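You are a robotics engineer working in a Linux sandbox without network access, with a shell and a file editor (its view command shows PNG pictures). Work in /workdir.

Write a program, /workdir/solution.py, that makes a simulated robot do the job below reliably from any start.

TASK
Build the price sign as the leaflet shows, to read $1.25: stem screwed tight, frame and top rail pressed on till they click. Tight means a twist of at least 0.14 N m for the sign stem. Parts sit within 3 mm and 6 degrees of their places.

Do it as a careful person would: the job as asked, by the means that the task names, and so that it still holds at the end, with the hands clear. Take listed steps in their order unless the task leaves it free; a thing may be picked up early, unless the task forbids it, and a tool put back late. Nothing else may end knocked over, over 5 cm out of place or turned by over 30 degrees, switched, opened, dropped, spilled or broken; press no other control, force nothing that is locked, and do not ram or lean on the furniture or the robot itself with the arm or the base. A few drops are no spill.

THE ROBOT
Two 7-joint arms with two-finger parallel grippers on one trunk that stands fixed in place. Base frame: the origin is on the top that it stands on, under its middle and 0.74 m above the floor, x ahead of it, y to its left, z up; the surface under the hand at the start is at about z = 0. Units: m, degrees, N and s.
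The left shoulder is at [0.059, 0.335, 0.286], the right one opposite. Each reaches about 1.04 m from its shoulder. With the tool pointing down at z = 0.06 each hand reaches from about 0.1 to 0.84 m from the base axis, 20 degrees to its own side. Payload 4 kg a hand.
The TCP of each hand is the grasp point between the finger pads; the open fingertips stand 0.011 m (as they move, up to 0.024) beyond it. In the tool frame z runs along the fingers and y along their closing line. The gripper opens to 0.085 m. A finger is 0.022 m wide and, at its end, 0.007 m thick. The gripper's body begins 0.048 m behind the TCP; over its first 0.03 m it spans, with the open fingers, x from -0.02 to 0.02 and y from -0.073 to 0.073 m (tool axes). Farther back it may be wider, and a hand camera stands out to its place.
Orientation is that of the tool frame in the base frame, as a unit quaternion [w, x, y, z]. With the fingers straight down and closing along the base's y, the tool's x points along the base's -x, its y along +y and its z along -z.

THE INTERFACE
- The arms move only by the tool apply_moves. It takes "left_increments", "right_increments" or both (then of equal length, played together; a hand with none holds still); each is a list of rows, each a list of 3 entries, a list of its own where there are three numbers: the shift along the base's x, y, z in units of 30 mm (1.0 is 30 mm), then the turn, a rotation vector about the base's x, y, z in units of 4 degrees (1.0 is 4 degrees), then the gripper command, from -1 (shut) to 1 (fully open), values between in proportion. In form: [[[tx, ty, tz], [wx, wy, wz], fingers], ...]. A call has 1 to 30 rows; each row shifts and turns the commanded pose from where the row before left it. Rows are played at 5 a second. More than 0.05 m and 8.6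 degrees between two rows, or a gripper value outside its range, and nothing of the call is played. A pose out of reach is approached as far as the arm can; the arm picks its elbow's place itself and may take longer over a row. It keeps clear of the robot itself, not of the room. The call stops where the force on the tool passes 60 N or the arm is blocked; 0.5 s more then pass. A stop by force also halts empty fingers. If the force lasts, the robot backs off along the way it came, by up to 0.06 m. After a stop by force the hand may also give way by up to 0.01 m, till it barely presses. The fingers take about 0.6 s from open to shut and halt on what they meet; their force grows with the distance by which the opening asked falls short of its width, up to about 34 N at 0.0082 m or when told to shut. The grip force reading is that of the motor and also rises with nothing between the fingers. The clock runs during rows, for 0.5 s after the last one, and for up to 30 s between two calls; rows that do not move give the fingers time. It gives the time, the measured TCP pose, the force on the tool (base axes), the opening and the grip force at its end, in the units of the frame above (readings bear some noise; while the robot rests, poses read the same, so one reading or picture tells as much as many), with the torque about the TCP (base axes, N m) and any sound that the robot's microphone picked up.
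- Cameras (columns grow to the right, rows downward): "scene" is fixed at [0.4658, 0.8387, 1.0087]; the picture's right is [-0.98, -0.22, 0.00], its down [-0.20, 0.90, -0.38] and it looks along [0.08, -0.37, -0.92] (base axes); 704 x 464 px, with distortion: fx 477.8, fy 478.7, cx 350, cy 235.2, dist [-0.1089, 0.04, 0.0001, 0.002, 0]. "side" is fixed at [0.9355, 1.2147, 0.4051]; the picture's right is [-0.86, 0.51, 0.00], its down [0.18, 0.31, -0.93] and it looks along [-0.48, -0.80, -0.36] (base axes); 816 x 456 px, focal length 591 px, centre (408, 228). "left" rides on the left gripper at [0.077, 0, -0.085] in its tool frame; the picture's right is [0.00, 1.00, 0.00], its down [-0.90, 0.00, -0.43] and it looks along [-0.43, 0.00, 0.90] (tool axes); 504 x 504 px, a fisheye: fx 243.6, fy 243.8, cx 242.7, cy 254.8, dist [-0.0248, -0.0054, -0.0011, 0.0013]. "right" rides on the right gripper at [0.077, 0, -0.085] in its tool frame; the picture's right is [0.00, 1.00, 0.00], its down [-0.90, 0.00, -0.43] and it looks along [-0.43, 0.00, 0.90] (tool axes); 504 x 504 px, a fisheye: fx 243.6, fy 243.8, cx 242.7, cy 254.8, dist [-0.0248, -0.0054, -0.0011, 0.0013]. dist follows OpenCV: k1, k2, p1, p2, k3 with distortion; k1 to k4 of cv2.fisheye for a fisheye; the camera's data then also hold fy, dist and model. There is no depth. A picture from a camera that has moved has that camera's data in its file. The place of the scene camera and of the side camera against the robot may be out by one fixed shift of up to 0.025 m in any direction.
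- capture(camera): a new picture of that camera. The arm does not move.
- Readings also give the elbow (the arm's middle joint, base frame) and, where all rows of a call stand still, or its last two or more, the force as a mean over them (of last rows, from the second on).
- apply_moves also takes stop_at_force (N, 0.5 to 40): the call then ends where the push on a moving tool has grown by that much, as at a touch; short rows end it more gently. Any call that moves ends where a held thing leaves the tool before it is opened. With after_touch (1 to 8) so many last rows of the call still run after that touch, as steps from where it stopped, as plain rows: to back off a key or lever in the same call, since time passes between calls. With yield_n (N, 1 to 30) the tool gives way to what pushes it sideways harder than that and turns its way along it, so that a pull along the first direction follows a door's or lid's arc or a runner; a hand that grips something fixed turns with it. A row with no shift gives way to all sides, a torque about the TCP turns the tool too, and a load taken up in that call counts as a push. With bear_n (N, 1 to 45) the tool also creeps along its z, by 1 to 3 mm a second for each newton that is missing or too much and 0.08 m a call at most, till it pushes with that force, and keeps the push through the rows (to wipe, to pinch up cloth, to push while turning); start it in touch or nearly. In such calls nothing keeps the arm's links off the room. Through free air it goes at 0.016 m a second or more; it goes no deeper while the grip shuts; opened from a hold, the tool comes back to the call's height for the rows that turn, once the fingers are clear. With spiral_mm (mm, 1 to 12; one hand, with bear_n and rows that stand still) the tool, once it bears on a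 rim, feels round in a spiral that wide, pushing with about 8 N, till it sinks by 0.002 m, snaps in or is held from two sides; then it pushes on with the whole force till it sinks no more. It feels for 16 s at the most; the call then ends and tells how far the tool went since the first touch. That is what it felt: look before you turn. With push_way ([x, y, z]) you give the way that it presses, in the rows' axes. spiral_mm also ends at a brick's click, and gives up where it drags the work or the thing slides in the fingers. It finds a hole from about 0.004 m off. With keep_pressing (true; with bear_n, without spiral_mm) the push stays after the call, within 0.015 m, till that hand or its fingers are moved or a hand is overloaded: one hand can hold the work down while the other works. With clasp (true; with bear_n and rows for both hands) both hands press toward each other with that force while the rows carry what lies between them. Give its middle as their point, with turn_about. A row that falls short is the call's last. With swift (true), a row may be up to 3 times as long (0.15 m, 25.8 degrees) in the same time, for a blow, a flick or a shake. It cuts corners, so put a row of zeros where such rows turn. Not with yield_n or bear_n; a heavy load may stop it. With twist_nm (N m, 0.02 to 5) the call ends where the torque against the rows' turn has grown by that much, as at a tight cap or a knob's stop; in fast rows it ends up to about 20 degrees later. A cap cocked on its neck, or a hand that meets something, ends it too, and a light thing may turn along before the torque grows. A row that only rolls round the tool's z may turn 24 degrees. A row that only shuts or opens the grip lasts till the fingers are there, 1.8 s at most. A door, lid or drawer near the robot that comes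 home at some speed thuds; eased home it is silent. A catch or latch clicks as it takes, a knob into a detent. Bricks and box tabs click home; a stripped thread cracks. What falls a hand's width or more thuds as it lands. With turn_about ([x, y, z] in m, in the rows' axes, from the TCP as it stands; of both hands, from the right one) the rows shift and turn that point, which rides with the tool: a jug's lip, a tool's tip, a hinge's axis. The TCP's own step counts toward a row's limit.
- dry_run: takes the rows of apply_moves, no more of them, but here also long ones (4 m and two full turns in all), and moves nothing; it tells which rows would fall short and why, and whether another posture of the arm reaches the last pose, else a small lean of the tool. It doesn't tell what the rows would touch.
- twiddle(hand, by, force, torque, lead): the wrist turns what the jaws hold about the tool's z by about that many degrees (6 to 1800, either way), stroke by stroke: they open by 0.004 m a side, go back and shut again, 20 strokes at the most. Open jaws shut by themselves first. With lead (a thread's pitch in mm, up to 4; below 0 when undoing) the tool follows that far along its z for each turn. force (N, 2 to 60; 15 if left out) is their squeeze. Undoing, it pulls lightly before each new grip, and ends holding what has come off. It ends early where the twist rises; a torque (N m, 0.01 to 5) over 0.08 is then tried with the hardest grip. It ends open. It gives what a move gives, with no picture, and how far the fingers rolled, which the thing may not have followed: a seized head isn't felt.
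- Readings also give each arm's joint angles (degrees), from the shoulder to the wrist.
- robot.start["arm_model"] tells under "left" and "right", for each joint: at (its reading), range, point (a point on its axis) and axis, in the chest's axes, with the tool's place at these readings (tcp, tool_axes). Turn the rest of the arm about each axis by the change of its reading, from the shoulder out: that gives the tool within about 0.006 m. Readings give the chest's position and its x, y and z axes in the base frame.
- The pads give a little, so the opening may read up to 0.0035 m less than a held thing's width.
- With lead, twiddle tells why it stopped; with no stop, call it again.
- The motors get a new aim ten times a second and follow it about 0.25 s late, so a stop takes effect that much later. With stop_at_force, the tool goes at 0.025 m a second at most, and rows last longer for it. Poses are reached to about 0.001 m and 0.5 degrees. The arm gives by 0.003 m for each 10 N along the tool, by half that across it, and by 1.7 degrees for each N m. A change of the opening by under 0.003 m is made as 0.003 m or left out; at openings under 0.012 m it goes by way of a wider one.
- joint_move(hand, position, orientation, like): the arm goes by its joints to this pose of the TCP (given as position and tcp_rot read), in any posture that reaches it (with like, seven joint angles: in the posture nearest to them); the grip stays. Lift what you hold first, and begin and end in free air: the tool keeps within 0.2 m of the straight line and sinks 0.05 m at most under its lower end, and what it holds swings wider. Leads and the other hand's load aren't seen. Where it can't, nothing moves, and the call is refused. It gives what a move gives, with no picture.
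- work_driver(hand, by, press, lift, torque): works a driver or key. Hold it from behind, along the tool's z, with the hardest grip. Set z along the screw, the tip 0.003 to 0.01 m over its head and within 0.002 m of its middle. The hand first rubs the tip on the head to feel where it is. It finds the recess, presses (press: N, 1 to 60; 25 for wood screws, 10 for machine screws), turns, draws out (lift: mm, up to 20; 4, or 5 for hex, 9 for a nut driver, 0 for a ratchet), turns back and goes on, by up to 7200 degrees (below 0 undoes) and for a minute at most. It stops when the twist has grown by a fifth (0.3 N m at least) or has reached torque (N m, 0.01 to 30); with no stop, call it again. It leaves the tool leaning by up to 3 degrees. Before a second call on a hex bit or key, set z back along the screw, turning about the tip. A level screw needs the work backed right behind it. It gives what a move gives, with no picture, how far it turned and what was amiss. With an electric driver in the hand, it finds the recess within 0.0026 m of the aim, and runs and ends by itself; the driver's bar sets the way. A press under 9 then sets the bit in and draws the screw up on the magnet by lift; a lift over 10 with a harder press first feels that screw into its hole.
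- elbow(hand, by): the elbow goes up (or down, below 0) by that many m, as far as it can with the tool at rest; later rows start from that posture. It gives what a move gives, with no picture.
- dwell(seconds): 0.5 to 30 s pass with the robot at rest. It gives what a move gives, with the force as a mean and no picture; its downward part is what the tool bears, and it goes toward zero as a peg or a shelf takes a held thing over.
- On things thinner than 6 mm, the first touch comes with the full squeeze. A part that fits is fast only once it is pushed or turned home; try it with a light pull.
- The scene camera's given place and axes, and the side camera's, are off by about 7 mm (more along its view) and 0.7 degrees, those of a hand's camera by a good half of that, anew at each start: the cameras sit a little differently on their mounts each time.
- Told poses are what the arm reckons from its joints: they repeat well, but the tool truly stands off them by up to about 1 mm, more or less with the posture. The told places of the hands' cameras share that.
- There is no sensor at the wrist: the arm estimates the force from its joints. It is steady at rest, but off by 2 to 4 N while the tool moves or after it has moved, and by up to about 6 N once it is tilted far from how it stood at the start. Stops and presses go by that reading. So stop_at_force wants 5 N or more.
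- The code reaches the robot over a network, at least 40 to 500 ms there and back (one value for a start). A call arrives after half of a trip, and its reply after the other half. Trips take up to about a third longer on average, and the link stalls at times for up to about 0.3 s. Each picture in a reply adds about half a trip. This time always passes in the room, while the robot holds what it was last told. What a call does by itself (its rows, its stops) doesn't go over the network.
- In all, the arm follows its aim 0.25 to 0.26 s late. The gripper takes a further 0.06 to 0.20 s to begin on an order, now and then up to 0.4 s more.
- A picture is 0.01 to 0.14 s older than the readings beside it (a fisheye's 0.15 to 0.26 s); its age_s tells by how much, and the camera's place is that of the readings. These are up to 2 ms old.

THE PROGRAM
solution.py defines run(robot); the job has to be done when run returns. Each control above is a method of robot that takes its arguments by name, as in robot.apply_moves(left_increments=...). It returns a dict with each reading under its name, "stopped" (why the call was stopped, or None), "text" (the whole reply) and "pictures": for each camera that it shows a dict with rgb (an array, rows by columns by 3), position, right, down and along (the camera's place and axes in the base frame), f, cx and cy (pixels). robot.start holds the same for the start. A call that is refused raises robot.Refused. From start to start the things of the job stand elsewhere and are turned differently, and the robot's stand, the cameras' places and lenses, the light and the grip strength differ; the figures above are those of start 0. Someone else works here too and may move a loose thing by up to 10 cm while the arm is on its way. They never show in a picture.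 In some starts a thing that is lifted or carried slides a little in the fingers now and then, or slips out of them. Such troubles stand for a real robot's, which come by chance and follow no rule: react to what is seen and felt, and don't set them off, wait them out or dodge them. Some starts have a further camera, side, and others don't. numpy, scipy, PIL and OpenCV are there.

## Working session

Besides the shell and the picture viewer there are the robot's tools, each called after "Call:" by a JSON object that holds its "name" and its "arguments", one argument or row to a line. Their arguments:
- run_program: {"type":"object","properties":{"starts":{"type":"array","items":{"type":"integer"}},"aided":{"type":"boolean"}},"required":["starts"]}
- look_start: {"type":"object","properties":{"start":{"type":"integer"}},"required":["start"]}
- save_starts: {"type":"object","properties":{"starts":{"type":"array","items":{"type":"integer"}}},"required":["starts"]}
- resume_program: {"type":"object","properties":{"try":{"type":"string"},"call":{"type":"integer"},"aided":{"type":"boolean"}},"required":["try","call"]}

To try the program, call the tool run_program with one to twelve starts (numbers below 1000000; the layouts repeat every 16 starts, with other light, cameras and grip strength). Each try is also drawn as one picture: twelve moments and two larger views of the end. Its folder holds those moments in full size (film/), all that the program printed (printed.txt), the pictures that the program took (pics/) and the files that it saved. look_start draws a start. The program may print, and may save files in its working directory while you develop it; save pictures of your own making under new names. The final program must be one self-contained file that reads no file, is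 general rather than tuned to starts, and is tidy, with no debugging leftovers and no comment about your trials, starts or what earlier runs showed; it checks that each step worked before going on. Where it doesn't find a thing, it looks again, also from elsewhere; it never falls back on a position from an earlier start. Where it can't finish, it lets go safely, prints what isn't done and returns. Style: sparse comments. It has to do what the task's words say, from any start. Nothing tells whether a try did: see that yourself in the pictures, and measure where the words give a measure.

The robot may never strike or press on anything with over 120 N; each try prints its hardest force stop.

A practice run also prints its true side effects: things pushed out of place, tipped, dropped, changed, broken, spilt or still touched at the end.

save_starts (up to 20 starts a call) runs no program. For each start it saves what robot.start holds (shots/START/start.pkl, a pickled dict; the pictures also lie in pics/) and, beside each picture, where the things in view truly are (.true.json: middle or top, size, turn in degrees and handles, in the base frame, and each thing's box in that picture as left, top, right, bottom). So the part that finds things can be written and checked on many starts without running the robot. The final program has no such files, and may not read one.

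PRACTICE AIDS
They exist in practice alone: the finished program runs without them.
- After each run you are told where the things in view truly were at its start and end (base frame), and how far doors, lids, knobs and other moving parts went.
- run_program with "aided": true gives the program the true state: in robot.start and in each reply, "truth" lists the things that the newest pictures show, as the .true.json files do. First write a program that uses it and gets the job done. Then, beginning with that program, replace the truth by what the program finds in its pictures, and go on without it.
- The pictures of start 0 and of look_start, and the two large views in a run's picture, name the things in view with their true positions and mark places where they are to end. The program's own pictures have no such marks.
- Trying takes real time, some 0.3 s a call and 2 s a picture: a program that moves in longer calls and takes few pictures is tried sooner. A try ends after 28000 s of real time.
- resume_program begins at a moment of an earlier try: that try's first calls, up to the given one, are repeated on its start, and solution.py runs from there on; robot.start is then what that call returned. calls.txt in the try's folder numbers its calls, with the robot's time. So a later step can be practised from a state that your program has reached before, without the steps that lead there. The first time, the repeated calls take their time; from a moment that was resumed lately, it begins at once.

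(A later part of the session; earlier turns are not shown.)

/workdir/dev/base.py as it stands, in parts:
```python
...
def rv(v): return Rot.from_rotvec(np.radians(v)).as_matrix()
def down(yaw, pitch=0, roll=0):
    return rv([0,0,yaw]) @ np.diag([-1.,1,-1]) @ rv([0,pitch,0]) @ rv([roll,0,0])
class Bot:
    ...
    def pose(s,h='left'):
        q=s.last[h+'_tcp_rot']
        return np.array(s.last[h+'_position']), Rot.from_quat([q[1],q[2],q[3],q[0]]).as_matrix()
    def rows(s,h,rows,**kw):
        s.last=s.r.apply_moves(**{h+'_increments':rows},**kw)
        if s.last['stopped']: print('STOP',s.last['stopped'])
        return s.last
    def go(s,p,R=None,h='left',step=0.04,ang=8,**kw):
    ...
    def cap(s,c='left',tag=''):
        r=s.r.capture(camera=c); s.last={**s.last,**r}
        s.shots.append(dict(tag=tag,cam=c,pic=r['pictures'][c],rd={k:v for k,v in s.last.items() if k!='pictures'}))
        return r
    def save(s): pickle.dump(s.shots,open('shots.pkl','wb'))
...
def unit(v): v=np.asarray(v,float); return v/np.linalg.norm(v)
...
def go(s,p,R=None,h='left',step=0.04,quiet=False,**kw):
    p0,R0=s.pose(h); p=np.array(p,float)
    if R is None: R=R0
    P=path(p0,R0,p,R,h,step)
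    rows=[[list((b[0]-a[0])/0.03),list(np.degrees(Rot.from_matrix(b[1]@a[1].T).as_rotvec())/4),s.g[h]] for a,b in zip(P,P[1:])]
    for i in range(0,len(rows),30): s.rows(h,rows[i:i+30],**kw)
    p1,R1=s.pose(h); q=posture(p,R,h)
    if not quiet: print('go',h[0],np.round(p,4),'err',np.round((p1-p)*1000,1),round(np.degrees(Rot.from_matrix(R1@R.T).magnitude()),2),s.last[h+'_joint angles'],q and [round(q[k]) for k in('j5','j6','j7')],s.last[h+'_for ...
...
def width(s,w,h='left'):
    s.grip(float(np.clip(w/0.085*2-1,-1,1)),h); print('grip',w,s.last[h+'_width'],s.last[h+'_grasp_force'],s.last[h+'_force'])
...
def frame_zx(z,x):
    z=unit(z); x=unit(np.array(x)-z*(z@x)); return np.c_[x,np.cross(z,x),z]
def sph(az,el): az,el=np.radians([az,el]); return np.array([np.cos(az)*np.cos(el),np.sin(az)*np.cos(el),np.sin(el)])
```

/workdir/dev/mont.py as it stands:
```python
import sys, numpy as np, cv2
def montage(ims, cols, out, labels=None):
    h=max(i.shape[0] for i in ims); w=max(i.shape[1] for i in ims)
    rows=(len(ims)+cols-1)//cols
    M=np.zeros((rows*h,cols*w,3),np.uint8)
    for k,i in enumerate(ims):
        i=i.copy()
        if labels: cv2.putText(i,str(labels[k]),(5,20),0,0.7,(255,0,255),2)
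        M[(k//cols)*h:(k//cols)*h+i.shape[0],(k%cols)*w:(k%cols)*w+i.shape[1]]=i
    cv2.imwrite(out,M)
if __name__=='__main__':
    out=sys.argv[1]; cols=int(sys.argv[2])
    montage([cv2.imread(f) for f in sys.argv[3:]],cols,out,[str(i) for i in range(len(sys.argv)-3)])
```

```bash
cd /workdir; cat src/c_vision.py; cat dev/base.py; cat dev/lib.py
```

```text
# ---------------------------------------------------------------- pictures

BENCH_RGB = np.array([128.0, 97.0, 65.0])


def ramp(v, zero, one):
    return np.clip((v - zero) / (one - zero), 0, 1)


def sample(image, uv):
    flat = uv.reshape(-1, 2).astype(np.float32)
    flat = np.vstack([flat, np.zeros((-len(flat) % 1024, 2), np.float32)]).reshape(-1, 1024, 2)
    out = cv2.remap(image, flat[..., 0], flat[..., 1], cv2.INTER_LINEAR)
    return out.reshape(-1, *image.shape[2:])[:uv[..., 0].size].reshape(*uv.shape[:-1], *image.shape[2:])


class Mount:
    """How a hand camera truly sits, against its told place, and the bench's colour in it."""

    def __init__(self):
        self.T, self.gain = np.eye(4), np.ones(3)


class View:
    """One picture of a hand camera."""

    def __init__(self, picture, width, mount):
        self.data, self.mount, self.slip = picture, mount, np.eye(4)
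        u, _, v = np.linalg.svd(np.c_[picture["right"], picture["down"], picture["along"]])
        self.told = pose(picture["position"], u @ v)
        self.tool = self.told @ inv(CAMERA)
        self.gripper = Body("gripper", gripper_shape(width), self.tool)
        self.rgb = picture["rgb"].astype(np.float32)
        self.rgb *= self._white_balance().astype(np.float32)
        self.masks = {}

    @property
    def T(self):
        return self.told @ self.mount.T @ self.slip

    def project(self, points, T=None):
        q = apply(inv(self.T if T is None else T), points)
        d = self.data
        r = np.hypot(q[..., 0], q[..., 1]) + 1e-12
        a = np.arctan2(r, q[..., 2])
        bent = np.where(a < 1.4, a * np.polyval([*d["dist"][3::-1], 1], a * a), 9.0) / r
        return np.stack([d["f"] * q[..., 0] * bent + d["cx"], d["fy"] * q[..., 1] * bent + d["cy"]], -1)

    def rays(self, uv):
        d = self.data
        xy = (np.asarray(uv, float) - (d["cx"], d["cy"])) / (d["f"], d["fy"])
        a = r = np.linalg.norm(xy, axis=-1, keepdims=True) + 1e-9
        for _ in range(5):
            a = r / np.polyval([*d["dist"][3::-1], 1], a * a)
        return np.concatenate([xy / r * np.sin(a), np.cos(a)], -1) @ self.T[:3, :3].T

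    def on_level(self, uv, z):
        rays = self.rays(uv)
        return self.T[:3, 3] + rays * (z - self.T[2, 3]) / np.minimum(rays[..., 2:], -1e-3)

    def inside(self, uv, margin=4):
        h, w = self.rgb.shape[:2]
        d = self.data
        return ((np.hypot(uv[..., 0] - d["cx"], uv[..., 1] - d["cy"]) < 1.06 * d["f"] - margin)
                & (uv > margin).all(-1) & (uv < (w - 1 - margin, h - 1 - margin)).all(-1))

    def sees(self, points, blockers=()):
        """Which points are in the picture with nothing in front of them."""
        eye = self.T[:3, 3]
        rays, far = unit(points - eye), np.linalg.norm(points - eye, axis=1)
        seen = self.inside(self.project(points)) & (self.gripper.entry(eye, rays, 1.5 * MM) > far - 3 * MM)
        for body in blockers:
            seen &= body.entry(eye, rays, 0.3 * MM) > far - 2 * MM
        return seen

    def _white_balance(self):
        u, v = np.meshgrid(np.linspace(0.35, 0.85, 40), np.linspace(0.25, 0.75, 40))
        uv = self.project(np.stack([u, v, 0 * u], -1).reshape(-1, 3))
        c = sample(self.rgb, uv[self.inside(uv, 25)]) + 1 if self.inside(uv, 25).any() else np.ones((1, 3))
        c = c[(c[:, 0] > 1.15 * c[:, 1]) & (c[:, 0] < 1.6 * c[:, 1]) & (c[:, 1] > 1.15 * c[:, 2])
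              & (c[:, 1] < 2.0 * c[:, 2]) & (c[:, 0] > 60)]
        if len(c) > 150:
            c = c[c[:, 1] < 1.25 * np.quantile(c[:, 1], 0.35)]
            self.mount.gain = BENCH_RGB / np.median(c, axis=0)
        return self.mount.gain

    def mask(self, colour):
        """How much each pixel looks like that colour, from 0 to 1."""
        if colour not in self.masks:
            r, g, b = cv2.GaussianBlur(self.rgb, (0, 0), 0.6).transpose(2, 0, 1)
            light, warm = (r + g + b) / 3, (r - b) / (r + b + 20)
            red, yellow = (r - g) / (r + g + 20), (g - b) / (g + b + 20)
            self.masks[colour] = {
                "black": lambda: ramp(np.abs(r - b), 36, 16) * ramp(light, 150, 110) * ramp(g - r, 22, 10),
                "steel": lambda: ramp(warm, 0.24, 0.12) * ramp(light, 45, 75) * ramp(g - r, 22, 10),
                "shiny": lambda: ramp(warm, 0.24, 0.12) * ramp(light, 70, 130),
                "white": lambda: ramp(np.abs(warm), 0.16, 0.09) * ramp(light, 110, 140) * ramp(g - r, 22, 10),
                "wood": lambda: ramp(light, 105, 140) * ramp(warm, 0.1, 0.16) * ramp(yellow, 0.4, 0.28)
                * ramp(red, 0.22, 0.16),
                "yellow": lambda: ramp(yellow, 0.24, 0.5) * ramp(red, 0.22, 0.14) * ramp(red, -0.12, -0.05),
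                "red": lambda: ramp(red, 0.2, 0.42),
                "orange": lambda: ramp(red, 0.16, 0.3),
                "green": lambda: ramp(red, 0.02, -0.16) * ramp(yellow, 0.02, 0.08),
            }[colour]().astype(np.float32)
        return self.masks[colour]


# ---------------------------------------------------------------- fitting parts to pictures

def outline(body, view, blockers=()):
    """The visible points of a body's outline: own places, colours, pixels and outward normals."""
    s, R, eye = body.shape, body.T[:3, :3], view.T[:3, 3]
    sight = s.points - apply(inv(body.T), eye)
    pick = np.flatnonzero((sight * s.side_a).sum(1) * (sight * s.side_b).sum(1) < 0)
    pick = pick[view.sees(apply(body.T, s.points[pick]), [b for b in blockers if b.name != body.name])]
    out = unit(np.cross(s.along[pick], sight[pick]))
    out *= np.sign((out * (s.side_a[pick] + s.side_b[pick])).sum(1))[:, None]
    points, out, far = apply(body.T, s.points[pick]), out @ R.T, np.linalg.norm(sight[pick], axis=1)
    keep = body.entry(eye, unit(points - eye), -0.2 * MM) > far - 1.5 * MM
    beside = unit(points + out * far[:, None] * 0.008 - eye)
    for colour in set(s.colours[pick]):
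        for other in [body] + [b for b in blockers if b.name != body.name]:
            which = np.flatnonzero(keep & (s.colours[pick] == colour))
            keep[which] = np.isinf(other.entry(eye, beside[which], colour=colour))
    pick, points, out = pick[keep], points[keep], out[keep]
    uv = view.project(points)
    normal = unit(view.project(points + s.along[pick] @ R.T * 1e-4) - uv)[:, ::-1] * (1, -1)
    normal *= np.sign(((view.project(points + out * 1e-4) - uv) * normal).sum(1))[:, None]
    return s.points[pick], s.colours[pick], uv, normal


def find_edges(view, colours, uv, normal, reach):
    """Offsets (px) along the normals to where each colour ends, and how clear each is."""
    steps = np.arange(-reach - 2, reach + 2.01, 0.5)
    side = normal[:, ::-1] * (1, -1)
    lines = uv[:, None, None] + normal[:, None, None] * steps[:, None, None] + side[:, None, None] * [[-1], [0], [1]]
    member = np.zeros(lines.shape[:2])
    for colour in set(colours):
        member[colours == colour] = sample(view.mask(colour), lines[colours == colour]).mean(2)
    drop = (member[:, :-8] + member[:, 1:-7] - member[:, 7:-1] - member[:, 8:]) / 2
    best = (drop * np.exp(-0.5 * (steps[4:-4] / reach) ** 2)).argmax(1)
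    clear, offset = drop[np.arange(len(uv)), best], steps[4:-4][best]
    fine = np.arange(-2, 2.01, 0.5)
    for _ in range(2):
        line = (uv[:, None, None] + normal[:, None, None] * (offset[:, None] + fine)[..., None, None]
                + side[:, None, None] * [[-1], [0], [1]])
        c = sample(view.rgb, line).mean(2)
        step = c[:, :2].mean(1) - c[:, -2:].mean(1)
        slope = np.maximum(((c[:, :-1] - c[:, 1:]) * step[:, None]).sum(2), 0) ** 2 + 1e-6
        offset = offset + slope @ (fine[1:] - 0.25) / slope.sum(1)
    return offset, ramp(clear, 0.2, 0.6) * ramp(np.linalg.norm(step, axis=1), 12, 45)


class Free:
    """A pose to be fitted: how far (mm, degrees) it may stray, in the axes of `about`."""

    def __init__(self, owner, spread, about=None, field="T", riders=()):
        self.owners, self.field, self.spread = [owner, *riders], field, np.array(spread, float)
        self.starts = [getattr(o, field) for o in self.owners]
        self.about = about if about is not None else pose(owner.centre)
        self.axes = np.flatnonzero(self.spread)
        self.value = np.zeros(len(self.axes))

    def set(self, value):
        d = np.zeros(6)
        d[self.axes] = value
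        for owner, start in zip(self.owners, self.starts):
            setattr(owner, self.field, nudged(self.about, d) @ inv(self.about) @ start)


def fit(bodies, views, frees, blockers=(), reaches=(6, 4, 2.5, 2)):
    """Moves the free poses till the outlines lie on the edges. Returns each body's share of matches."""
    slots = np.cumsum([0] + [len(f.axes) for f in frees])
    spread = np.concatenate([f.spread[f.axes] for f in frees])
    value = np.concatenate([f.value for f in frees])
    share = {}
    for reach in reaches:
        pairs = []
        for body, view in itertools.product(bodies, views):
            points, colours, uv, normal = outline(body, view, [*bodies, *blockers])
            if len(points) > 3:
                offset, clear = find_edges(view, colours, uv, normal, reach)
                dense = min(1.0, 2 * MM * view.data["f"] / np.linalg.norm(body.centre - view.T[:3, 3]) / 3)
                pairs.append((body, view, points, uv + offset[:, None] * normal, normal, clear, dense))
        if not pairs:
            return {b.name: 0.0 for b in bodies}
        clear = np.concatenate([p[5] * p[6] for p in pairs])

        def errors(owners=None, base=None):
            return [((v.project(apply(b.T, pts)) - at) * n).sum(1)
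                    if owners is None or any(o is b or o is v or o is v.mount for o in owners) else base[i]
                    for i, (b, v, pts, at, n, _, _) in enumerate(pairs)]

        base = errors()
        now, slopes = np.concatenate(base), []
        for f in frees:
            for k in range(len(f.axes)):
                f.set(f.value + 0.01 * np.eye(len(f.axes))[k])
                slopes.append((np.concatenate(errors(f.owners, base)) - now) / 0.01)
            f.set(f.value)
        J, step = np.array(slopes).T, np.zeros(len(value))
        for scale in (reach, reach / 2, reach / 3, reach / 4, reach / 4):
            weight = clear / (1 + ((now + J @ step) / scale) ** 2) ** 2
            H = J.T @ (J * weight[:, None]) + np.diag(spread ** -2)
            step = -np.linalg.solve(H, J.T @ (weight * now) + value * spread ** -2)
        value = value + step
        for f, a, b in zip(frees, slots, slots[1:]):
            f.value, f.doubt = value[a:b], np.sqrt(np.diag(np.linalg.inv(H)))[a:b]
            f.set(f.value)
        hits = [(p[0].name, (np.abs(e) < 1.0) & (p[5] > 0.25)) for p, e in zip(pairs, errors())]
        for body in bodies:
            own = np.concatenate([h for name, h in hits if name == body.name] + [np.zeros(4)])
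            share[body.name] = own.mean()
    return share
import numpy as np, pickle, json
from scipy.spatial.transform import Rotation as Rot
def rv(v): return Rot.from_rotvec(np.radians(v)).as_matrix()
def down(yaw, pitch=0, roll=0):
    return rv([0,0,yaw]) @ np.diag([-1.,1,-1]) @ rv([0,pitch,0]) @ rv([roll,0,0])
class Bot:
    def __init__(s, robot):
        s.r=robot; s.last=robot.start; s.g={'left':1.,'right':1.}; s.shots=[]
    def pose(s,h='left'):
        q=s.last[h+'_tcp_rot']
        return np.array(s.last[h+'_position']), Rot.from_quat([q[1],q[2],q[3],q[0]]).as_matrix()
    def rows(s,h,rows,**kw):
        s.last=s.r.apply_moves(**{h+'_increments':rows},**kw)
        if s.last['stopped']: print('STOP',s.last['stopped'])
        return s.last
    def go(s,p,R=None,h='left',step=0.04,ang=8,**kw):
        p0,R0=s.pose(h)
        if R is None: R=R0
        d=np.array(p)-p0; w=np.degrees(Rot.from_matrix(R@R0.T).as_rotvec())
        n=int(max(1,np.ceil(np.linalg.norm(d)/step),np.ceil(np.linalg.norm(w)/ang)))
        rows=[[list(d/n/0.03),list(w/n/4),s.g[h]]]*n
        for i in range(0,n,30): s.rows(h,rows[i:i+30],**kw)
        p1,R1=s.pose(h)
        print('go',np.round(p,4),'err',np.round((p1-p)*1000,1),round(np.degrees(Rot.from_matrix(R1@R.T).magnitude()),2),s.last[h+'_joint angles'],list(s.last['pictures']))
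    def grip(s,g,h='left'):
        s.g[h]=g; s.rows(h,[[[0,0,0],[0,0,0],g]])
    def cap(s,c='left',tag=''):
        r=s.r.capture(camera=c); s.last={**s.last,**r}
        s.shots.append(dict(tag=tag,cam=c,pic=r['pictures'][c],rd={k:v for k,v in s.last.items() if k!='pictures'}))
        return r
    def save(s): pickle.dump(s.shots,open('shots.pkl','wb'))
SH={'left':np.array([0.059,0.335,0.286]),'right':np.array([0.064,-0.333,0.286])}
def unit(v): v=np.asarray(v,float); return v/np.linalg.norm(v)
def ang(a,b,ax): return np.degrees(np.arctan2(np.cross(a,b)@ax,a@b))
def posture(p,R,h='left'):
    W=np.array(p)-0.3097*R[:,2]; d=W-SH[h]; L=np.linalg.norm(d); u=d/L
    l1,l2=0.4208,0.3143
    if L>0.728 or L<0.25: return None
    a=(l1*l1-l2*l2+L*L)/(2*L); up=unit(np.array([0,0,1.])-u*u[2])
    E=SH[h]+a*u+np.sqrt(l1*l1-a*a)*up; f=unit(W-E)
    a4=unit(np.cross(E-SH[h],f)); a6=unit(np.cross(f,R[:,2]))
    return dict(L=L,j5=ang(a4,a6,f),j6=np.degrees(np.arccos(f@R[:,2])),j7=ang(a6,-R[:,1],R[:,2]),W=W,E=E)
CP=np.array([0.077,0,-0.085]); CA=unit([-0.4325,0,0.9017])
def campose(target,az,el,dist,h='left',minz=0.1,cur=None):
    """tool poses with the camera at (az, el, dist) from the target"""
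    o=np.array([np.cos(np.radians(az))*np.cos(np.radians(el)),np.sin(np.radians(az))*np.cos(np.radians(el)),np.sin(np.radians(el))])
    c=np.array(target)+o*dist; best=None
    for yaw in range(-330,10,10):
        for pitch in range(-70,71,10):
            for roll in range(-60,61,10):
                R=down(yaw,pitch,roll); off=np.degrees(np.arccos(np.clip(-(R@CA)@o,-1,1)))
                if off>30: continue
                loc=R.T@(-o)
                p=c-R@CP; q=posture(p,R,h)
                if q is None or q['j6']>108 or q['j6']<20 or abs(q['j7'])>140 or abs(q['j5'])>100: continue
                pts=[p+R@np.array([0,s*0.05,0.012]) for s in(-1,1)]+[p+R@np.array([0,s*0.075,-0.06]) for s in(-1,1)]+[q['W']-[0,0,0.06]]
                if min(x[2] for x in pts)<minz: continue
                if max((x-[0.675,0.32,0])@[0.707,-0.707,0]-x[2]*0.6+0.04 for x in pts+[c])>0: continue
                cost=off+0.1*abs(q['j7'])+0.1*abs(q['j5'])+0.2*np.degrees(np.arccos(-R[2,2]))
                if best is None or cost<best[0]: best=(cost,p,R,q)
    return best
def path(p0,R0,p1,R1,h,step=0.04,dang=7):
    z0,z1=R0[:,2],R1[:,2]; ax=np.cross(z0,z1); s=np.linalg.norm(ax)
    sw=ax/s*np.degrees(np.arctan2(s,z0@z1)) if s>1e-9 else np.zeros(3)
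    tw=ang((rv(sw)@R0)[:,0],R1[:,0],z1); best=None
    for t in (tw,tw-360*np.sign(tw)):
        n=int(max(1,np.ceil(np.linalg.norm(p1-p0)/step),np.ceil(np.hypot(np.linalg.norm(sw),t)/dang)))
        P=[(p0+(p1-p0)*k/n,rv(sw*k/n)@R0@rv([0,0,t*k/n])) for k in range(n+1)]
        q=[posture(p,R,h) for p,R in P]; j=[x['j7'] for x in q if x]
        c=np.abs(np.unwrap(j,period=360)).max() if j else 0
        c=max(c,170)+abs(t)*1e-3
        if best is None or c<best[0]: best=(c,P)
    return best[1]
def go(s,p,R=None,h='left',step=0.04,quiet=False,**kw):
    p0,R0=s.pose(h); p=np.array(p,float)
    if R is None: R=R0
    P=path(p0,R0,p,R,h,step)
    rows=[[list((b[0]-a[0])/0.03),list(np.degrees(Rot.from_matrix(b[1]@a[1].T).as_rotvec())/4),s.g[h]] for a,b in zip(P,P[1:])]
    for i in range(0,len(rows),30): s.rows(h,rows[i:i+30],**kw)
    p1,R1=s.pose(h); q=posture(p,R,h)
    if not quiet: print('go',h[0],np.round(p,4),'err',np.round((p1-p)*1000,1),round(np.degrees(Rot.from_matrix(R1@R.T).magnitude()),2),s.last[h+'_joint angles'],q and [round(q[k]) for k in('j5','j6','j7')],s.last[h+'_force'])
Bot.go=go
def width(s,w,h='left'):
    s.grip(float(np.clip(w/0.085*2-1,-1,1)),h); print('grip',w,s.last[h+'_width'],s.last[h+'_grasp_force'],s.last[h+'_force'])
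Bot.width=width
def frame_zx(z,x):
    z=unit(z); x=unit(np.array(x)-z*(z@x)); return np.c_[x,np.cross(z,x),z]
def sph(az,el): az,el=np.radians([az,el]); return np.array([np.cos(az)*np.cos(el),np.sin(az)*np.cos(el),np.sin(el)])
import sys, glob, pickle, json, os, time
sys.path.insert(0,'/workdir/dev')
for _f in sorted(glob.glob('/workdir/src/*.py')): exec(compile(open(_f).read(),_f,'exec'))
from mont import montage
np.set_printoptions(linewidth=200,precision=2,suppress=True)
def gam(im,g): return (255*(np.clip(im,0,255)/255.)**g).astype(np.uint8)
def zoomv(view,target,fov,size=(700,500),g=0.7,bodies=(),blockers=(),wire=False,up=None,img=None):
    eye=view.T[:3,3]; a=unit(np.array(target)-eye)
    up=view.T[:3,1] if up is None and abs(a[2])>0.97 else (UP if up is None else up)
    r=unit(np.cross(a,up)); d=np.cross(a,r)
    f=size[0]/2/np.tan(np.radians(fov/2)); u,v=np.meshgrid(np.arange(size[0])-size[0]/2,np.arange(size[1])-size[1]/2)
    m=view.project(eye+a+u[...,None]/f*r+v[...,None]/f*d).astype(np.float32)
    im=gam(cv2.remap(view.rgb if img is None else img,m[...,0],m[...,1],cv2.INTER_CUBIC),g)[...,::-1].copy()
    def px(P): q=P-eye; return np.c_[q@r,q@d]/(q@a)[:,None]*f+np.array(size)/2
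    for b in bodies:
        if wire:
            s=b.shape; P=apply(b.T,s.points); far=np.linalg.norm(P-eye,axis=1)
            k=((s.side_a*s.side_b).sum(1)<0.85)&(b.entry(eye,unit(P-eye),-0.15*MM)>far-1.2*MM)
            for p in px(P[k]): cv2.circle(im,(int(p[0]*16),int(p[1]*16)),8,(255,255,0),-1,cv2.LINE_AA,4)
        pts,col,uv,n=outline(b,view,[*bodies,*blockers])
        if len(pts)==0: continue
        off,cl=find_edges(view,col,uv,n,2)
        for p,o,c in zip(px(apply(b.T,pts)),off,cl):
            cv2.circle(im,(int(p[0]*16),int(p[1]*16)),10,(0,255,0) if abs(o)<0.6 and c>.25 else ((255,0,255) if c<=.25 else (0,0,255)),-1,cv2.LINE_AA,4)
    return im
def orthov(view,T,xr,yr,s=5,g=0.6,grid=10):
    xs=np.arange(xr[0],xr[1],1/s); ys=np.arange(yr[1],yr[0],-1/s); u,v=np.meshgrid(xs,ys)
    m=view.project(apply(T,np.stack([u,v,0*u],-1)*MM)).astype(np.float32)
    im=gam(cv2.remap(view.rgb,m[...,0],m[...,1],cv2.INTER_CUBIC),g)[...,::-1].copy()
    for x in range(int(np.ceil(xr[0]/grid))*grid,int(xr[1]),grid):
        for y in range(int(np.ceil(yr[0]/grid))*grid,int(yr[1]),grid):
            cv2.circle(im,(int((x-xr[0])*s),int((yr[1]-y)*s)),1,(255,255,0),-1)
        cv2.putText(im,str(x),(int((x-xr[0])*s)-8,im.shape[0]-3),0,0.35,(255,0,255),1)
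    for y in range(int(np.ceil(yr[0]/grid))*grid,int(yr[1]),grid):
        cv2.putText(im,str(y),(0,int((yr[1]-y)*s)+4),0,0.35,(255,0,255),1)
    return im
def truth_of(s):
    T={}
    for f in glob.glob(f'/workdir/shots/{s}/pics/*.true.json'):
        for t in json.load(open(f))['things']: T[t['name']]=t
    return T
def stand(t,z): return pose([*t['centre'][:2],z],rot([0,0,t['yaw']]))
def loadviews(run,cam='left',mount=None):
    m=mount or Mount()
    return [View(s['pic'],s['rd'][cam+'_width'],m) for s in pickle.load(open(f'/workdir/runs/{run}/shots.pkl','rb')) if s['cam']==cam]
def fitdims(build,P,bodyviews,frees,blockers=(),others=(),views=None,iters=5,reaches=(4,3,2,2,2,2,2,2),sig=2.):
    """GN on shape parameters; correspondences follow the perturbed shape by nearest sample"""
    from scipy.spatial import cKDTree
    keys=list(P); P0=dict(P)
    for it in range(iters):
        sh=build(P)
        for b,_ in bodyviews: b.shape=sh
        for b,vs in bodyviews: 
            fr=[f for f in frees if f.owners[0] is b]
            if fr: fit([b],vs,fr,blockers,(reaches[it],))
        shp=[build({**P,k:P[k]+0.05}) for k in keys]
        rows=[];res=[];W=[]
        for b,vs in bodyviews:
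            for v in vs:
                pts,col,uv,n=outline(b,v,blockers)
                if len(pts)<4: continue
                off,cl=find_edges(v,col,uv,n,reaches[it])
                idx=cKDTree(sh.points).query(pts)[1]; J=[]
                for s2 in shp:
                    d,j=cKDTree(s2.points).query(pts,k=4); al=np.abs((s2.along[j]*sh.along[idx][:,None]).sum(2))>0.98
                    j=j[np.arange(len(j)),al.argmax(1)]; D=s2.points[j]-pts; D-=sh.along[idx]*(D*sh.along[idx]).sum(1)[:,None]
                    D[np.linalg.norm(D,axis=1)>0.2e-3]=0
                    J.append(((v.project(apply(b.T,pts+D))-uv)*n).sum(1)/0.05)
                rows.append(np.array(J).T); res.append(off); W.append(cl/(1+(off/(reaches[it]/2))**2)**2)
        J=np.vstack(rows); r=np.concatenate(res); w=np.concatenate(W)
        H=J.T@(J*w[:,None])+np.eye(len(keys))/sig**2
        st=np.linalg.solve(H,J.T@(w*r)-np.array([P[k]-P0[k] for k in keys])/sig**2)
        for k,s in zip(keys,st): P[k]+=s
    print({k:(round(P[k],2),round(float(s),2)) for k,s in zip(keys,np.sqrt(np.diag(np.linalg.inv(H))))},'rms',np.sqrt((w*r*r).sum()/w.sum()))
    for b,_ in bodyviews: b.shape=build(P)
    return P
```

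View /workdir/start0/pics/000_scene.png

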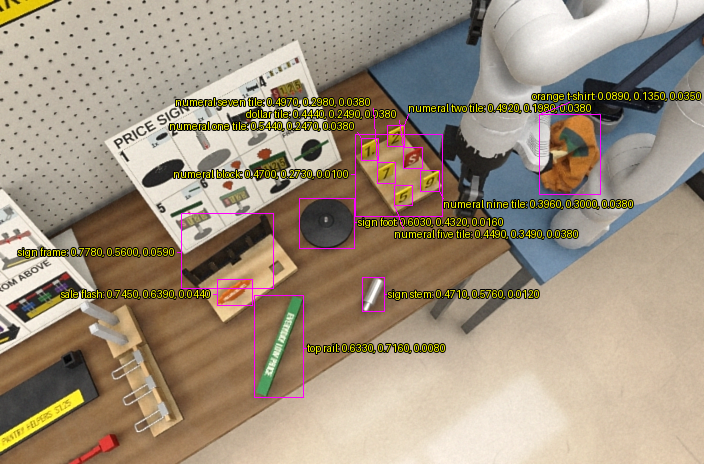

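```bash
cd /workdir; cat dev/e3.py dev/e4.py; ls runs/008_start0 runs/008_start0/pics | head -60; cat runs/008_start0/calls.txt | cut -c1-200; python -c "
import json,glob
for f in glob.glob('shots/0/pics/*scene*.true.json'): 
    for t in json.load(open(f))['things']: print(t)
"
```

```text
def run(robot):
    b=Bot(robot)
    T={t['name']:t for t in robot.start['truth']}
    def truth(*ns):
        r=b.cap('scene'); t={t['name']:t for t in r['truth']}
        for n in ns: print('TRUE',{k:v for k,v in t.get(n,{}).items() if k!='box'})
        return t
    def show(r):
        b.last=r; print('  ',r['stopped'],'|',[l for l in r['text'].split('\n') if not l.startswith(('right','chest','left_elbow','left_tcp','left joints'))])
    b.go([0.45,0.5,0.25],down(-135))
    b.go([0.36,0.10,0.30],frame_zx(sph(110,-25),sph(110,65)),'right')
    b.go([0.38,0.42,0.12],down(-170)); b.cap('right','hand'); b.go([0.38,0.42,0.12],down(-80)); b.cap('right','hand')
    c=np.array(T['sign stem']['centre']); a=sph(T['sign stem']['yaw'],0); up=np.array([0,0,1.])
    z=unit(-a*np.sin(np.radians(40))-up*np.cos(np.radians(40)))
    R=frame_zx(z,a); p=c-z*0.016+a*0.006+[0,0,0.004]
    b.go([0.45,0.55,0.15],down(-110)); b.width(0.05)
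    b.go(p-z*0.08,R); b.go(p,R); b.width(0.0); b.go(p+[0,0,0.08],R)
    S=np.c_[up,np.cross(a,up),a]; Rs=S.T@R; ps=S.T@(p-(c-a*0.036))
    N=rv([0,0,100]); site=np.array([0.52,0.56,0])
    b.go([0.5,0.56,0.15],down(-100))
    b.go(site+N@ps+[0,0,0.03],N@Rs); b.go(site+N@ps+[0,0,-0.004],N@Rs,stop_at_force=6); show(b.last)
    b.width(0.05); p,R=b.pose(); b.go(p-R[:,2]*0.06,R); b.go(site+[0,0,0.13],down(-135))
    t=truth('sign stem'); c=np.array(t['sign stem']['centre'])
    b.go([c[0],c[1],0.09],down(-135)); b.go([c[0],c[1],0.052],down(-135)); b.cap(tag='standing'); b.width(0); b.go([c[0],c[1],0.095],down(-135))
    f=np.array(T['sign foot']['centre']); b.go([f[0],f[1],0.09],down(-135)); b.cap(tag='over')
    truth('sign stem')
    b.rows('left',[[[0,0,0],[0,0,0],-1]]*5,bear_n=8,spiral_mm=4); show(b.last)
    truth('sign stem','sign foot')
    b.save()
    for k in range(3):
        show(robot.twiddle(hand='left',by=720,force=15,torque=0.2,lead=1.25))
        truth('sign stem','sign foot')
    b.cap(tag='end')
    b.save()
def run(robot):
    b=Bot(robot)
    def truth(*ns):
        r=b.cap('right'); t={t['name']:t for t in r['truth']}
        print('   TRUE',[(t[n]['centre'],t[n]['yaw']) for n in ns if n in t])
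        return t
    def show(r):
        b.last=r; print('  ',r['stopped'],'|',[l for l in r['text'].split('\n') if not l.startswith(('right','chest','left_elbow','left_tcp','left joints','left_joint','stop','left_w','left_g'))])
    b.g['left']=-0.15
    p,R=b.pose(); b.go(p,down(-135)); b.go(p-[0,0,0.008],down(-135))
    b.width(0)
    still=[[[0,0,0],[0,0,0],-1]]
    show(b.rows('left',still*3,bear_n=25,keep_pressing=True))
    truth('sign stem','sign foot')
    for k in range(8):
        show(b.rows('left',[[[0,0,0],[0,0,-0.25],-1]]*2+still*2,bear_n=25,keep_pressing=True))
        truth('sign stem','sign foot')
runs/008_start0:
calls.txt
film
film.png
pics
printed.txt
shots.pkl
solution.py

runs/008_start0/pics:
000_left.json
000_left.png
000_right.json
000_right.png
000_scene.json
000_scene.png
000_side.json
000_side.png
005_right.json
005_right.png
008_right.json
008_right.png
025_scene.json
025_scene.png
028_left.json
028_left.png
033_left.json
033_left.png
034_scene.json
034_scene.png
037_scene.json
037_scene.png
040_scene.json
040_scene.png
043_scene.json
043_scene.png
046_scene.json
046_scene.png
047_left.json
047_left.png
1 4.8 s apply_moves
2 8.1 s apply_moves
3 10.1 s apply_moves
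4 10.5 s capture
5 14.1 s apply_moves
6 14.6 s capture
7 16.7 s apply_moves
8 18.2 s apply_moves
9 20.4 s apply_moves
10 22.0 s apply_moves
11 24.0 s apply_moves
12 25.5 s apply_moves
13 27.7 s apply_moves
14 33.4 s apply_moves
15 35.8 s apply_moves
16 37.3 s apply_moves
17 38.7 s apply_moves
18 43.6 s apply_moves
19 44.0 s capture
20 45.5 s apply_moves
21 46.5 s apply_moves
22 47.0 s capture
23 48.6 s apply_moves
24 50.0 s apply_moves
25 51.8 s apply_moves
26 52.2 s capture
27 52.8 s capture
28 60.6 s apply_moves
29 61.0 s capture
30 109.5 s twiddle
31 109.8 s capture
32 174.6 s twiddle
33 175.0 s capture
34 186.8 s twiddle
35 187.2 s capture
36 187.8 s capture
{'name': 'sign foot', 'centre': [0.603, 0.432, 0.016], 'size': [0.12, 0.12, 0.032], 'yaw': 150.0, 'tilt': 0, 'foot_top_z': [0.0, 0.032], 'box': [299, 198, 354, 248]}
{'name': 'sale flash', 'centre': [0.745, 0.639, 0.044], 'size': [0.084, 0.003, 0.073], 'yaw': -129.0, 'tilt': 0, 'foot_top_z': [0.007, 0.08], 'box': [217, 279, 252, 305]}
{'name': 'dollar tile', 'centre': [0.444, 0.249, 0.038], 'size': [0.04, 0.004, 0.066], 'yaw': -137.0, 'tilt': 0, 'foot_top_z': [0.005, 0.071], 'box': [403, 147, 422, 168]}
{'name': 'numeral one tile', 'centre': [0.544, 0.247, 0.038], 'size': [0.04, 0.004, 0.066], 'yaw': -137.0, 'tilt': 0, 'foot_top_z': [0.005, 0.071], 'box': [361, 138, 378, 160]}
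{'name': 'numeral two tile', 'centre': [0.492, 0.198, 0.038], 'size': [0.04, 0.004, 0.066], 'yaw': -137.0, 'tilt': 0, 'foot_top_z': [0.005, 0.071], 'box': [387, 125, 404, 146]}
{'name': 'numeral five tile', 'centre': [0.449, 0.349, 0.038], 'size': [0.04, 0.004, 0.066], 'yaw': -137.0, 'tilt': 0, 'foot_top_z': [0.005, 0.071], 'box': [394, 185, 412, 205]}
{'name': 'sign stem', 'centre': [0.471, 0.576, 0.012], 'size': [0.024, 0.024, 0.072], 'yaw': 78.0, 'tilt': 90, 'foot_top_z': [0.0, 0.024], 'box': [362, 277, 384, 311]}
{'name': 'sign frame', 'centre': [0.778, 0.56, 0.059], 'size': [0.201, 0.024, 0.108], 'yaw': -129.0, 'tilt': 0, 'foot_top_z': [0.005, 0.113], 'box': [181, 213, 273, 288]}
{'name': 'top rail', 'centre': [0.633, 0.716, 0.008], 'size': [0.207, 0.016, 0.022], 'yaw': -96.0, 'tilt': 90, 'foot_top_z': [0.0, 0.016], 'box': [254, 295, 303, 397]}
{'name': 'numeral nine tile', 'centre': [0.396, 0.3, 0.038], 'size': [0.04, 0.004, 0.066], 'yaw': -137.0, 'tilt': 0, 'foot_top_z': [0.005, 0.071], 'box': [420, 170, 439, 191]}
{'name': 'numeral block', 'centre': [0.47, 0.273, 0.01], 'size': [0.13, 0.17, 0.019], 'yaw': -137.0, 'tilt': 0, 'foot_top_z': [0.0, 0.019], 'box': [355, 134, 442, 216]}
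{'name': 'numeral seven tile', 'centre': [0.497, 0.298, 0.038], 'size': [0.04, 0.004, 0.066], 'yaw': -137.0, 'tilt': 0, 'foot_top_z': [0.005, 0.071], 'box': [377, 162, 395, 183]}
{'name': 'orange t-shirt', 'centre': [0.089, 0.135, 0.035], 'corners': [[-0.012, 0.164, 0.003], [0.078, 0.027, 0.009], [0.19, 0.098, 0.003], [0.124, 0.239, 0.01]], 'top_z': 0.12, 'own_corners': [[0.007, 0.193, 0.002], [0.052, 0.114, 0.001], [0.088, 0.036, 0.001], [0.12, 0.222, 0.001]], 'lies_open': 0.22, 'neck': [0.185, 0.094, 0.01], 'box': [539, 114, 600, 194]}
```

```bash
cd /workdir; cat > dev/e5.py <<'EOF'
def run(robot):
    b=Bot(robot)
    def truth(*ns):
        r=b.cap('right'); t={t['name']:t for t in r['truth']}
        print('   TRUE',[(t[n]['centre'],t[n]['yaw']) for n in ns if n in t])
        return t
    def show(r):
        b.last=r; print('  ',r['stopped'],'|',[l for l in r['text'].split('\n') if not l.startswith(('right','chest','left_elbow','left_tcp','left joints','left_joint','stop','left_w','left_g'))])
    truth('sign stem','sign foot')
    for tq in (0.15,0.25,0.3,0.4,0.6):
        show(robot.twiddle(hand='left',by=60,force=15,torque=tq,lead=1.25))
        truth('sign stem','sign foot')
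EOF
cat dev/base.py dev/e5.py > solution.py
```

```text
(no output)
```

Call:
{"name": "resume_program", "arguments": {
  "try": "008_start0",
  "call": 32,
  "aided": true
}}

```text
start 0: the program ran to its end; ended at 235 s after 11 calls; force stops 0; side effects: none; picture: runs/010_start0/film.png
truly, at the start (base frame, m): sign foot middle [0.603, 0.432, 0.016], turned 150.0 degrees; sale flash middle [0.745, 0.639, 0.044], turned -129.0 degrees; dollar tile middle [0.444, 0.249, 0.038], turned -137.0 degrees; numeral one tile middle [0.544, 0.247, 0.038], turned -137.0 degrees; numeral two tile middle [0.492, 0.198, 0.038], turned -137.0 degrees; numeral five tile middle [0.449, 0.349, 0.038], turned -137.0 degrees; sign stem middle [0.471, 0.576, 0.012], turned 78.0 degrees; sign frame middle [0.778, 0.56, 0.059], turned -129.0 degrees; top rail middle [0.633, 0.716, 0.008], turned -96.0 degrees; numeral nine tile middle [0.396, 0.3, 0.038], turned -137.0 degrees; numeral block middle [0.47, 0.273, 0.01], turned -137.0 degrees; numeral seven tile middle [0.497, 0.298, 0.038], turned -137.0 degrees; orange t-shirt middle [0.089, 0.135, 0.035], its own corners (two of the hem, then the upper outer ends) [[0.007, 0.193, 0.002], [0.052, 0.114, 0.001], [0.088, 0.036, 0.001], [0.12, 0.222, 0.001]], the middle of its top edge [0.185, 0.094, 0.01], 22% lying open
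truly, at the end (base frame, m): sign foot middle [0.603, 0.433, 0.016], turned 86.0 degrees; sale flash middle [0.745, 0.639, 0.044], turned -129.0 degrees; dollar tile middle [0.444, 0.249, 0.038], turned -137.0 degrees; numeral one tile middle [0.544, 0.247, 0.038], turned -137.0 degrees; numeral two tile middle [0.492, 0.198, 0.038], turned -137.0 degrees; numeral five tile middle [0.449, 0.349, 0.038], turned -137.0 degrees; sign stem middle [0.603, 0.433, 0.056], turned 38.0 degrees; sign frame middle [0.778, 0.56, 0.059], turned -129.0 degrees; top rail middle [0.633, 0.716, 0.008], turned -96.0 degrees; numeral seven tile middle [0.497, 0.298, 0.038], turned -137.0 degrees; numeral block middle [0.47, 0.273, 0.01], turned -137.0 degrees; fitting block middle [0.747, 0.586, 0.01], turned -129.0 degrees; leaflet middle [0.821, 0.353, 0.133], turned -133.0 degrees; numeral nine tile middle [0.396, 0.3, 0.038], turned -137.0 degrees; orange t-shirt middle [0.089, 0.135, 0.035], its own corners (two of the hem, then the upper outer ends) [[0.007, 0.193, 0.002], [0.052, 0.114, 0.001], [0.088, 0.036, 0.001], [0.12, 0.222, 0.001]], the middle of its top edge [0.185, 0.094, 0.01], 22% lying open
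   TRUE [([0.603, 0.432, 0.056], 102.0), ([0.603, 0.432, 0.016], 149.0)]
   the twist at the wrist rose to the torque asked for | ['t: 186.6', 'left_position: [0.6036, 0.4314, 0.0748]', 'left_force: [-0.8, -2.1, 0.3]', 'left_mean force: [-0.81, -1.95, 0.21]', 'left_moment: [0.3, -0.19, 0.1]', 'fingers rolled: 1.0', 'strokes: 2']
   TRUE [([0.603, 0.431, 0.056], 101.0), ([0.603, 0.431, 0.016], 146.0)]
   the twist at the wrist rose to the torque asked for | ['t: 198.8', 'left_position: [0.6039, 0.431, 0.0748]', 'left_force: [-0.9, -1.2, 0.3]', 'left_mean force: [-0.9, -1.2, 0.18]', 'left_moment: [-0.03, -0.13, -0.03]', 'fingers rolled: 2.0', 'strokes: 2']
   TRUE [([0.603, 0.431, 0.056], 94.0), ([0.603, 0.431, 0.016], 141.0)]
   the twist at the wrist rose to the torque asked for | ['t: 211.1', 'left_position: [0.6041, 0.4312, 0.0744]', 'left_force: [-0.5, -0.3, -1.5]', 'left_mean force: [-0.45, -0.25, -1.58]', 'left_moment: [-0.14, -0.16, -0.23]', 'fingers rolled: 2.0', 'strokes: 2']
   TRUE [([0.603, 0.431, 0.056], 86.0), ([0.603, 0.431, 0.016], 134.0)]
   None | ['t: 219.6', 'left_position: [0.605, 0.4321, 0.0747]', 'left_force: [-0.6, -0.7, 1.0]', 'left_mean force: [-0.81, -0.99, 0.2]', 'left_moment: [-0.23, -0.11, -0.05]', 'fingers rolled: 60.0', 'strokes: 1']
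   TRUE [([0.603, 0.431, 0.056], 60.0), ([0.603, 0.431, 0.016], 109.0)]
   None | ['t: 234.1', 'left_position: [0.6044, 0.4337, 0.0758]', 'left_force: [-0.4, -1.3, 0.2]', 'left_mean force: [-0.48, -2.05, -0.65]', 'left_moment: [0.04, -0.17, -0.05]', 'fingers rolled: 60.0', 'strokes: 2']
   TRUE [([0.603, 0.433, 0.056], 38.0), ([0.603, 0.433, 0.016], 86.0)]
```

```bash
cd /workdir; cat > dev/e6.py <<'EOF'
def run(robot):
    b=Bot(robot); T={}
    def truth(*ns,cam='right'):
        r=b.cap(cam); t={t['name']:t for t in r['truth']}; T.update(t)
        print('   TRUE',[(n,t[n]['centre'],t[n]['yaw'],t[n]['tilt']) for n in ns if n in t])
        return t
    def show(r):
        b.last=r; print('  ',r['stopped'],'|',[l for l in r['text'].split('\n') if not l.startswith(('right','chest','left_elbow','left_tcp','left joints','left_joint','stop','left_g'))])
    b.g['left']=-0.15
    p,R=b.pose(); b.go(p,down(-135)); b.go(p-[0,0,0.008],down(-135))
    b.width(0)
    still=[[[0,0,0],[0,0,0],-1]]
    truth('sign stem','sign foot')
    show(b.rows('left',still*3+[[[0,0,0],[0,0,-0.5],-1]]*10,bear_n=10,twist_nm=0.3))
    truth('sign stem','sign foot')
    show(b.rows('left',still*3+[[[0,0,0],[0,0,-0.5],-1]]*10,bear_n=10))
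    truth('sign stem','sign foot')
    b.width(0.05); p,R=b.pose(); b.go(p+[0,0,0.1],down(-135))
    show(robot.elbow(hand='left',by=0.3))
    truth('sign stem','sign foot','sign frame',cam='scene')
    f=T['sign frame']; ex=sph(f['yaw'],0); up=np.array([0,0,1.]); c=np.array([*f['centre'][:2],0.005])
    a=np.radians(20); z=unit(-up*np.cos(a)-ex*np.sin(a)); R=frame_zx(z,-ex)
    p=c+up*0.045-z*0.022
    b.width(0.035)
    b.go(p+[0,0,0.1],R); b.cap(tag='above frame'); b.go(p,R); b.width(0); b.go(p+[0,0,0.12],R)
    show(robot.dwell(seconds=1))
    truth('sign frame',cam='scene'); b.cap(tag='held')
    s=np.array([*T['sign stem']['centre'][:2],0.0]); N=rv([0,0,-135-f['yaw']])
    b.go(s+N@(p-c)+[0,0,0.125],N@R); b.go(s+N@(p-c)+[0,0,0.097],N@R); b.cap(tag='over stem')
    truth('sign frame','sign stem')
    show(b.rows('left',still*5,bear_n=8,spiral_mm=4,push_way=[0,0,-1]))
    truth('sign frame','sign stem','sign foot')
    for n in (15,25,35):
        show(b.rows('left',still*5,bear_n=n,push_way=[0,0,-1]))
        truth('sign frame','sign stem','sign foot')
    b.width(0.035); p,R=b.pose(); b.go(p+[0,0,0.08],R)
    truth('sign frame','sign stem','sign foot')
    b.save()
EOF
cat dev/base.py dev/e6.py > solution.py
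```

```text
(no output)
```

Call:
{"name": "resume_program", "arguments": {
  "try": "008_start0",
  "call": 32,
  "aided": true
}}

```text
start 0: the program ran to its end; ended at 232 s after 36 calls; force stops 0; side effects: none; picture: runs/011_start0/film.png
truly, at the start (base frame, m): sign foot middle [0.603, 0.432, 0.016], turned 150.0 degrees; sale flash middle [0.745, 0.639, 0.044], turned -129.0 degrees; dollar tile middle [0.444, 0.249, 0.038], turned -137.0 degrees; numeral one tile middle [0.544, 0.247, 0.038], turned -137.0 degrees; numeral two tile middle [0.492, 0.198, 0.038], turned -137.0 degrees; numeral five tile middle [0.449, 0.349, 0.038], turned -137.0 degrees; sign stem middle [0.471, 0.576, 0.012], turned 78.0 degrees; sign frame middle [0.778, 0.56, 0.059], turned -129.0 degrees; top rail middle [0.633, 0.716, 0.008], turned -96.0 degrees; numeral nine tile middle [0.396, 0.3, 0.038], turned -137.0 degrees; numeral block middle [0.47, 0.273, 0.01], turned -137.0 degrees; numeral seven tile middle [0.497, 0.298, 0.038], turned -137.0 degrees; orange t-shirt middle [0.089, 0.135, 0.035], its own corners (two of the hem, then the upper outer ends) [[0.007, 0.193, 0.002], [0.052, 0.114, 0.001], [0.088, 0.036, 0.001], [0.12, 0.222, 0.001]], the middle of its top edge [0.185, 0.094, 0.01], 22% lying open
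truly, at the end (base frame, m): sign foot middle [0.603, 0.431, 0.016], turned 148.0 degrees; sale flash middle [0.745, 0.639, 0.044], turned -130.0 degrees; dollar tile middle [0.444, 0.249, 0.038], turned -137.0 degrees; numeral one tile middle [0.544, 0.247, 0.038], turned -137.0 degrees; numeral two tile middle [0.492, 0.198, 0.038], turned -137.0 degrees; numeral five tile middle [0.449, 0.349, 0.038], turned -137.0 degrees; sign stem middle [0.604, 0.431, 0.056], turned 100.0 degrees; sign frame middle [0.604, 0.431, 0.129], turned -135.0 degrees; top rail middle [0.633, 0.716, 0.008], turned -96.0 degrees; numeral seven tile middle [0.497, 0.298, 0.038], turned -137.0 degrees; leaflet middle [0.821, 0.353, 0.133], turned -133.0 degrees; numeral block middle [0.47, 0.273, 0.01], turned -137.0 degrees; numeral nine tile middle [0.396, 0.3, 0.038], turned -137.0 degrees; fitting block middle [0.746, 0.586, 0.01], turned -130.0 degrees; orange t-shirt middle [0.089, 0.135, 0.035], its own corners (two of the hem, then the upper outer ends) [[0.007, 0.193, 0.002], [0.052, 0.114, 0.001], [0.088, 0.036, 0.001], [0.12, 0.222, 0.001]], the middle of its top edge [0.185, 0.094, 0.01], 22% lying open
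width: 0.0121']
   TRUE [('sign frame', [0.778, 0.562, 0.178], -129.0, 0)]
go l [0.5977 0.4257 0.1907] err [-1.1  0.5  0.9] 0.5 [12.4, 29.4, 22.5, 95.3, 2.7, 41.9, -40.7] [20, 43, -56] [1.7, -0.9, 0.6]
go l [0.5977 0.4257 0.1627] err [ 0.9 -0.2 -1.2] 0.18 [12.2, 31.9, 22.2, 97.7, 2.2, 36.7, -41.3] [22, 39, -58] [0.6, 0.2, -1.5]
   TRUE [('sign frame', [0.604, 0.432, 0.15], -135.0, 0), ('sign stem', [0.603, 0.431, 0.056], 100.0, 0)]
STOP stopped in row 5 (left hand): it sank and bears again, or is held from two sides; the commanded pose is now the measured one
   stopped in row 5 (left hand): it sank and bears again, or is held from two sides; the commanded pose is now the measured one | ['t: 218.9', 'left_position: [0.5958, 0.4242, 0.1453]', 'left_force: [4.3, 1.2, 2.4]', 'left_mean force: [0.13, 0.07, 5.77]', 'left_moment: [-0.39, 0.24, -0.03]', 'left_width: 0.0121', 'the left tool went since the first touch: [-0.0027, -0.001, 0.0019]']
   TRUE [('sign frame', [0.602, 0.431, 0.133], -135.0, 2), ('sign stem', [0.603, 0.431, 0.056], 100.0, 0), ('sign foot', [0.603, 0.431, 0.016], 148.0, 0)]
   None | ['t: 221.4', 'left_position: [0.5971, 0.4243, 0.143]', 'left_force: [3.4, 0.3, 13.4]', 'left_mean force: [3.17, 0.54, 10.87]', 'left_moment: [-0.16, 0.86, 0.1]', 'left_width: 0.0121']
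   TRUE [('sign frame', [0.603, 0.431, 0.13], -135.0, 0), ('sign stem', [0.603, 0.431, 0.056], 100.0, 0), ('sign foot', [0.603, 0.431, 0.016], 148.0, 0)]
   None | ['t: 223.9', 'left_position: [0.5973, 0.4246, 0.1415]', 'left_force: [-1.1, -1.3, 23.8]', 'left_mean force: [-0.28, -0.96, 21.48]', 'left_moment: [0.02, 0.7, 0.16]', 'left_width: 0.0121', 'heard: snap']
   TRUE [('sign frame', [0.603, 0.431, 0.129], -135.0, 0), ('sign stem', [0.603, 0.431, 0.056], 100.0, 0), ('sign foot', [0.603, 0.431, 0.016], 148.0, 0)]
   None | ['t: 226.3', 'left_position: [0.5975, 0.4246, 0.1412]', 'left_force: [-5.3, -1.6, 34.7]', 'left_mean force: [-4.64, -1.65, 32.62]', 'left_moment: [0.14, 0.63, 0.12]', 'left_width: 0.0121']
   TRUE [('sign frame', [0.604, 0.431, 0.129], -135.0, 0), ('sign stem', [0.604, 0.431, 0.056], 100.0, 0), ('sign foot', [0.603, 0.431, 0.016], 148.0, 0)]
grip 0.035 0.0352 0.0 [0.2, 0.1, 0.6]
go l [0.5974 0.4244 0.2211] err [ -3.1  -1.6 -20.3] 1.22 [14.2, 27.4, 23.8, 97.7, 3.3, 39.3, -41.8] [22, 44, -58] [1.2, 0.2, 0.0]
   TRUE [('sign frame', [0.604, 0.431, 0.129], -135.0, 0), ('sign stem', [0.604, 0.431, 0.056], 100.0, 0), ('sign foot', [0.603, 0.431, 0.016], 148.0, 0)]
```

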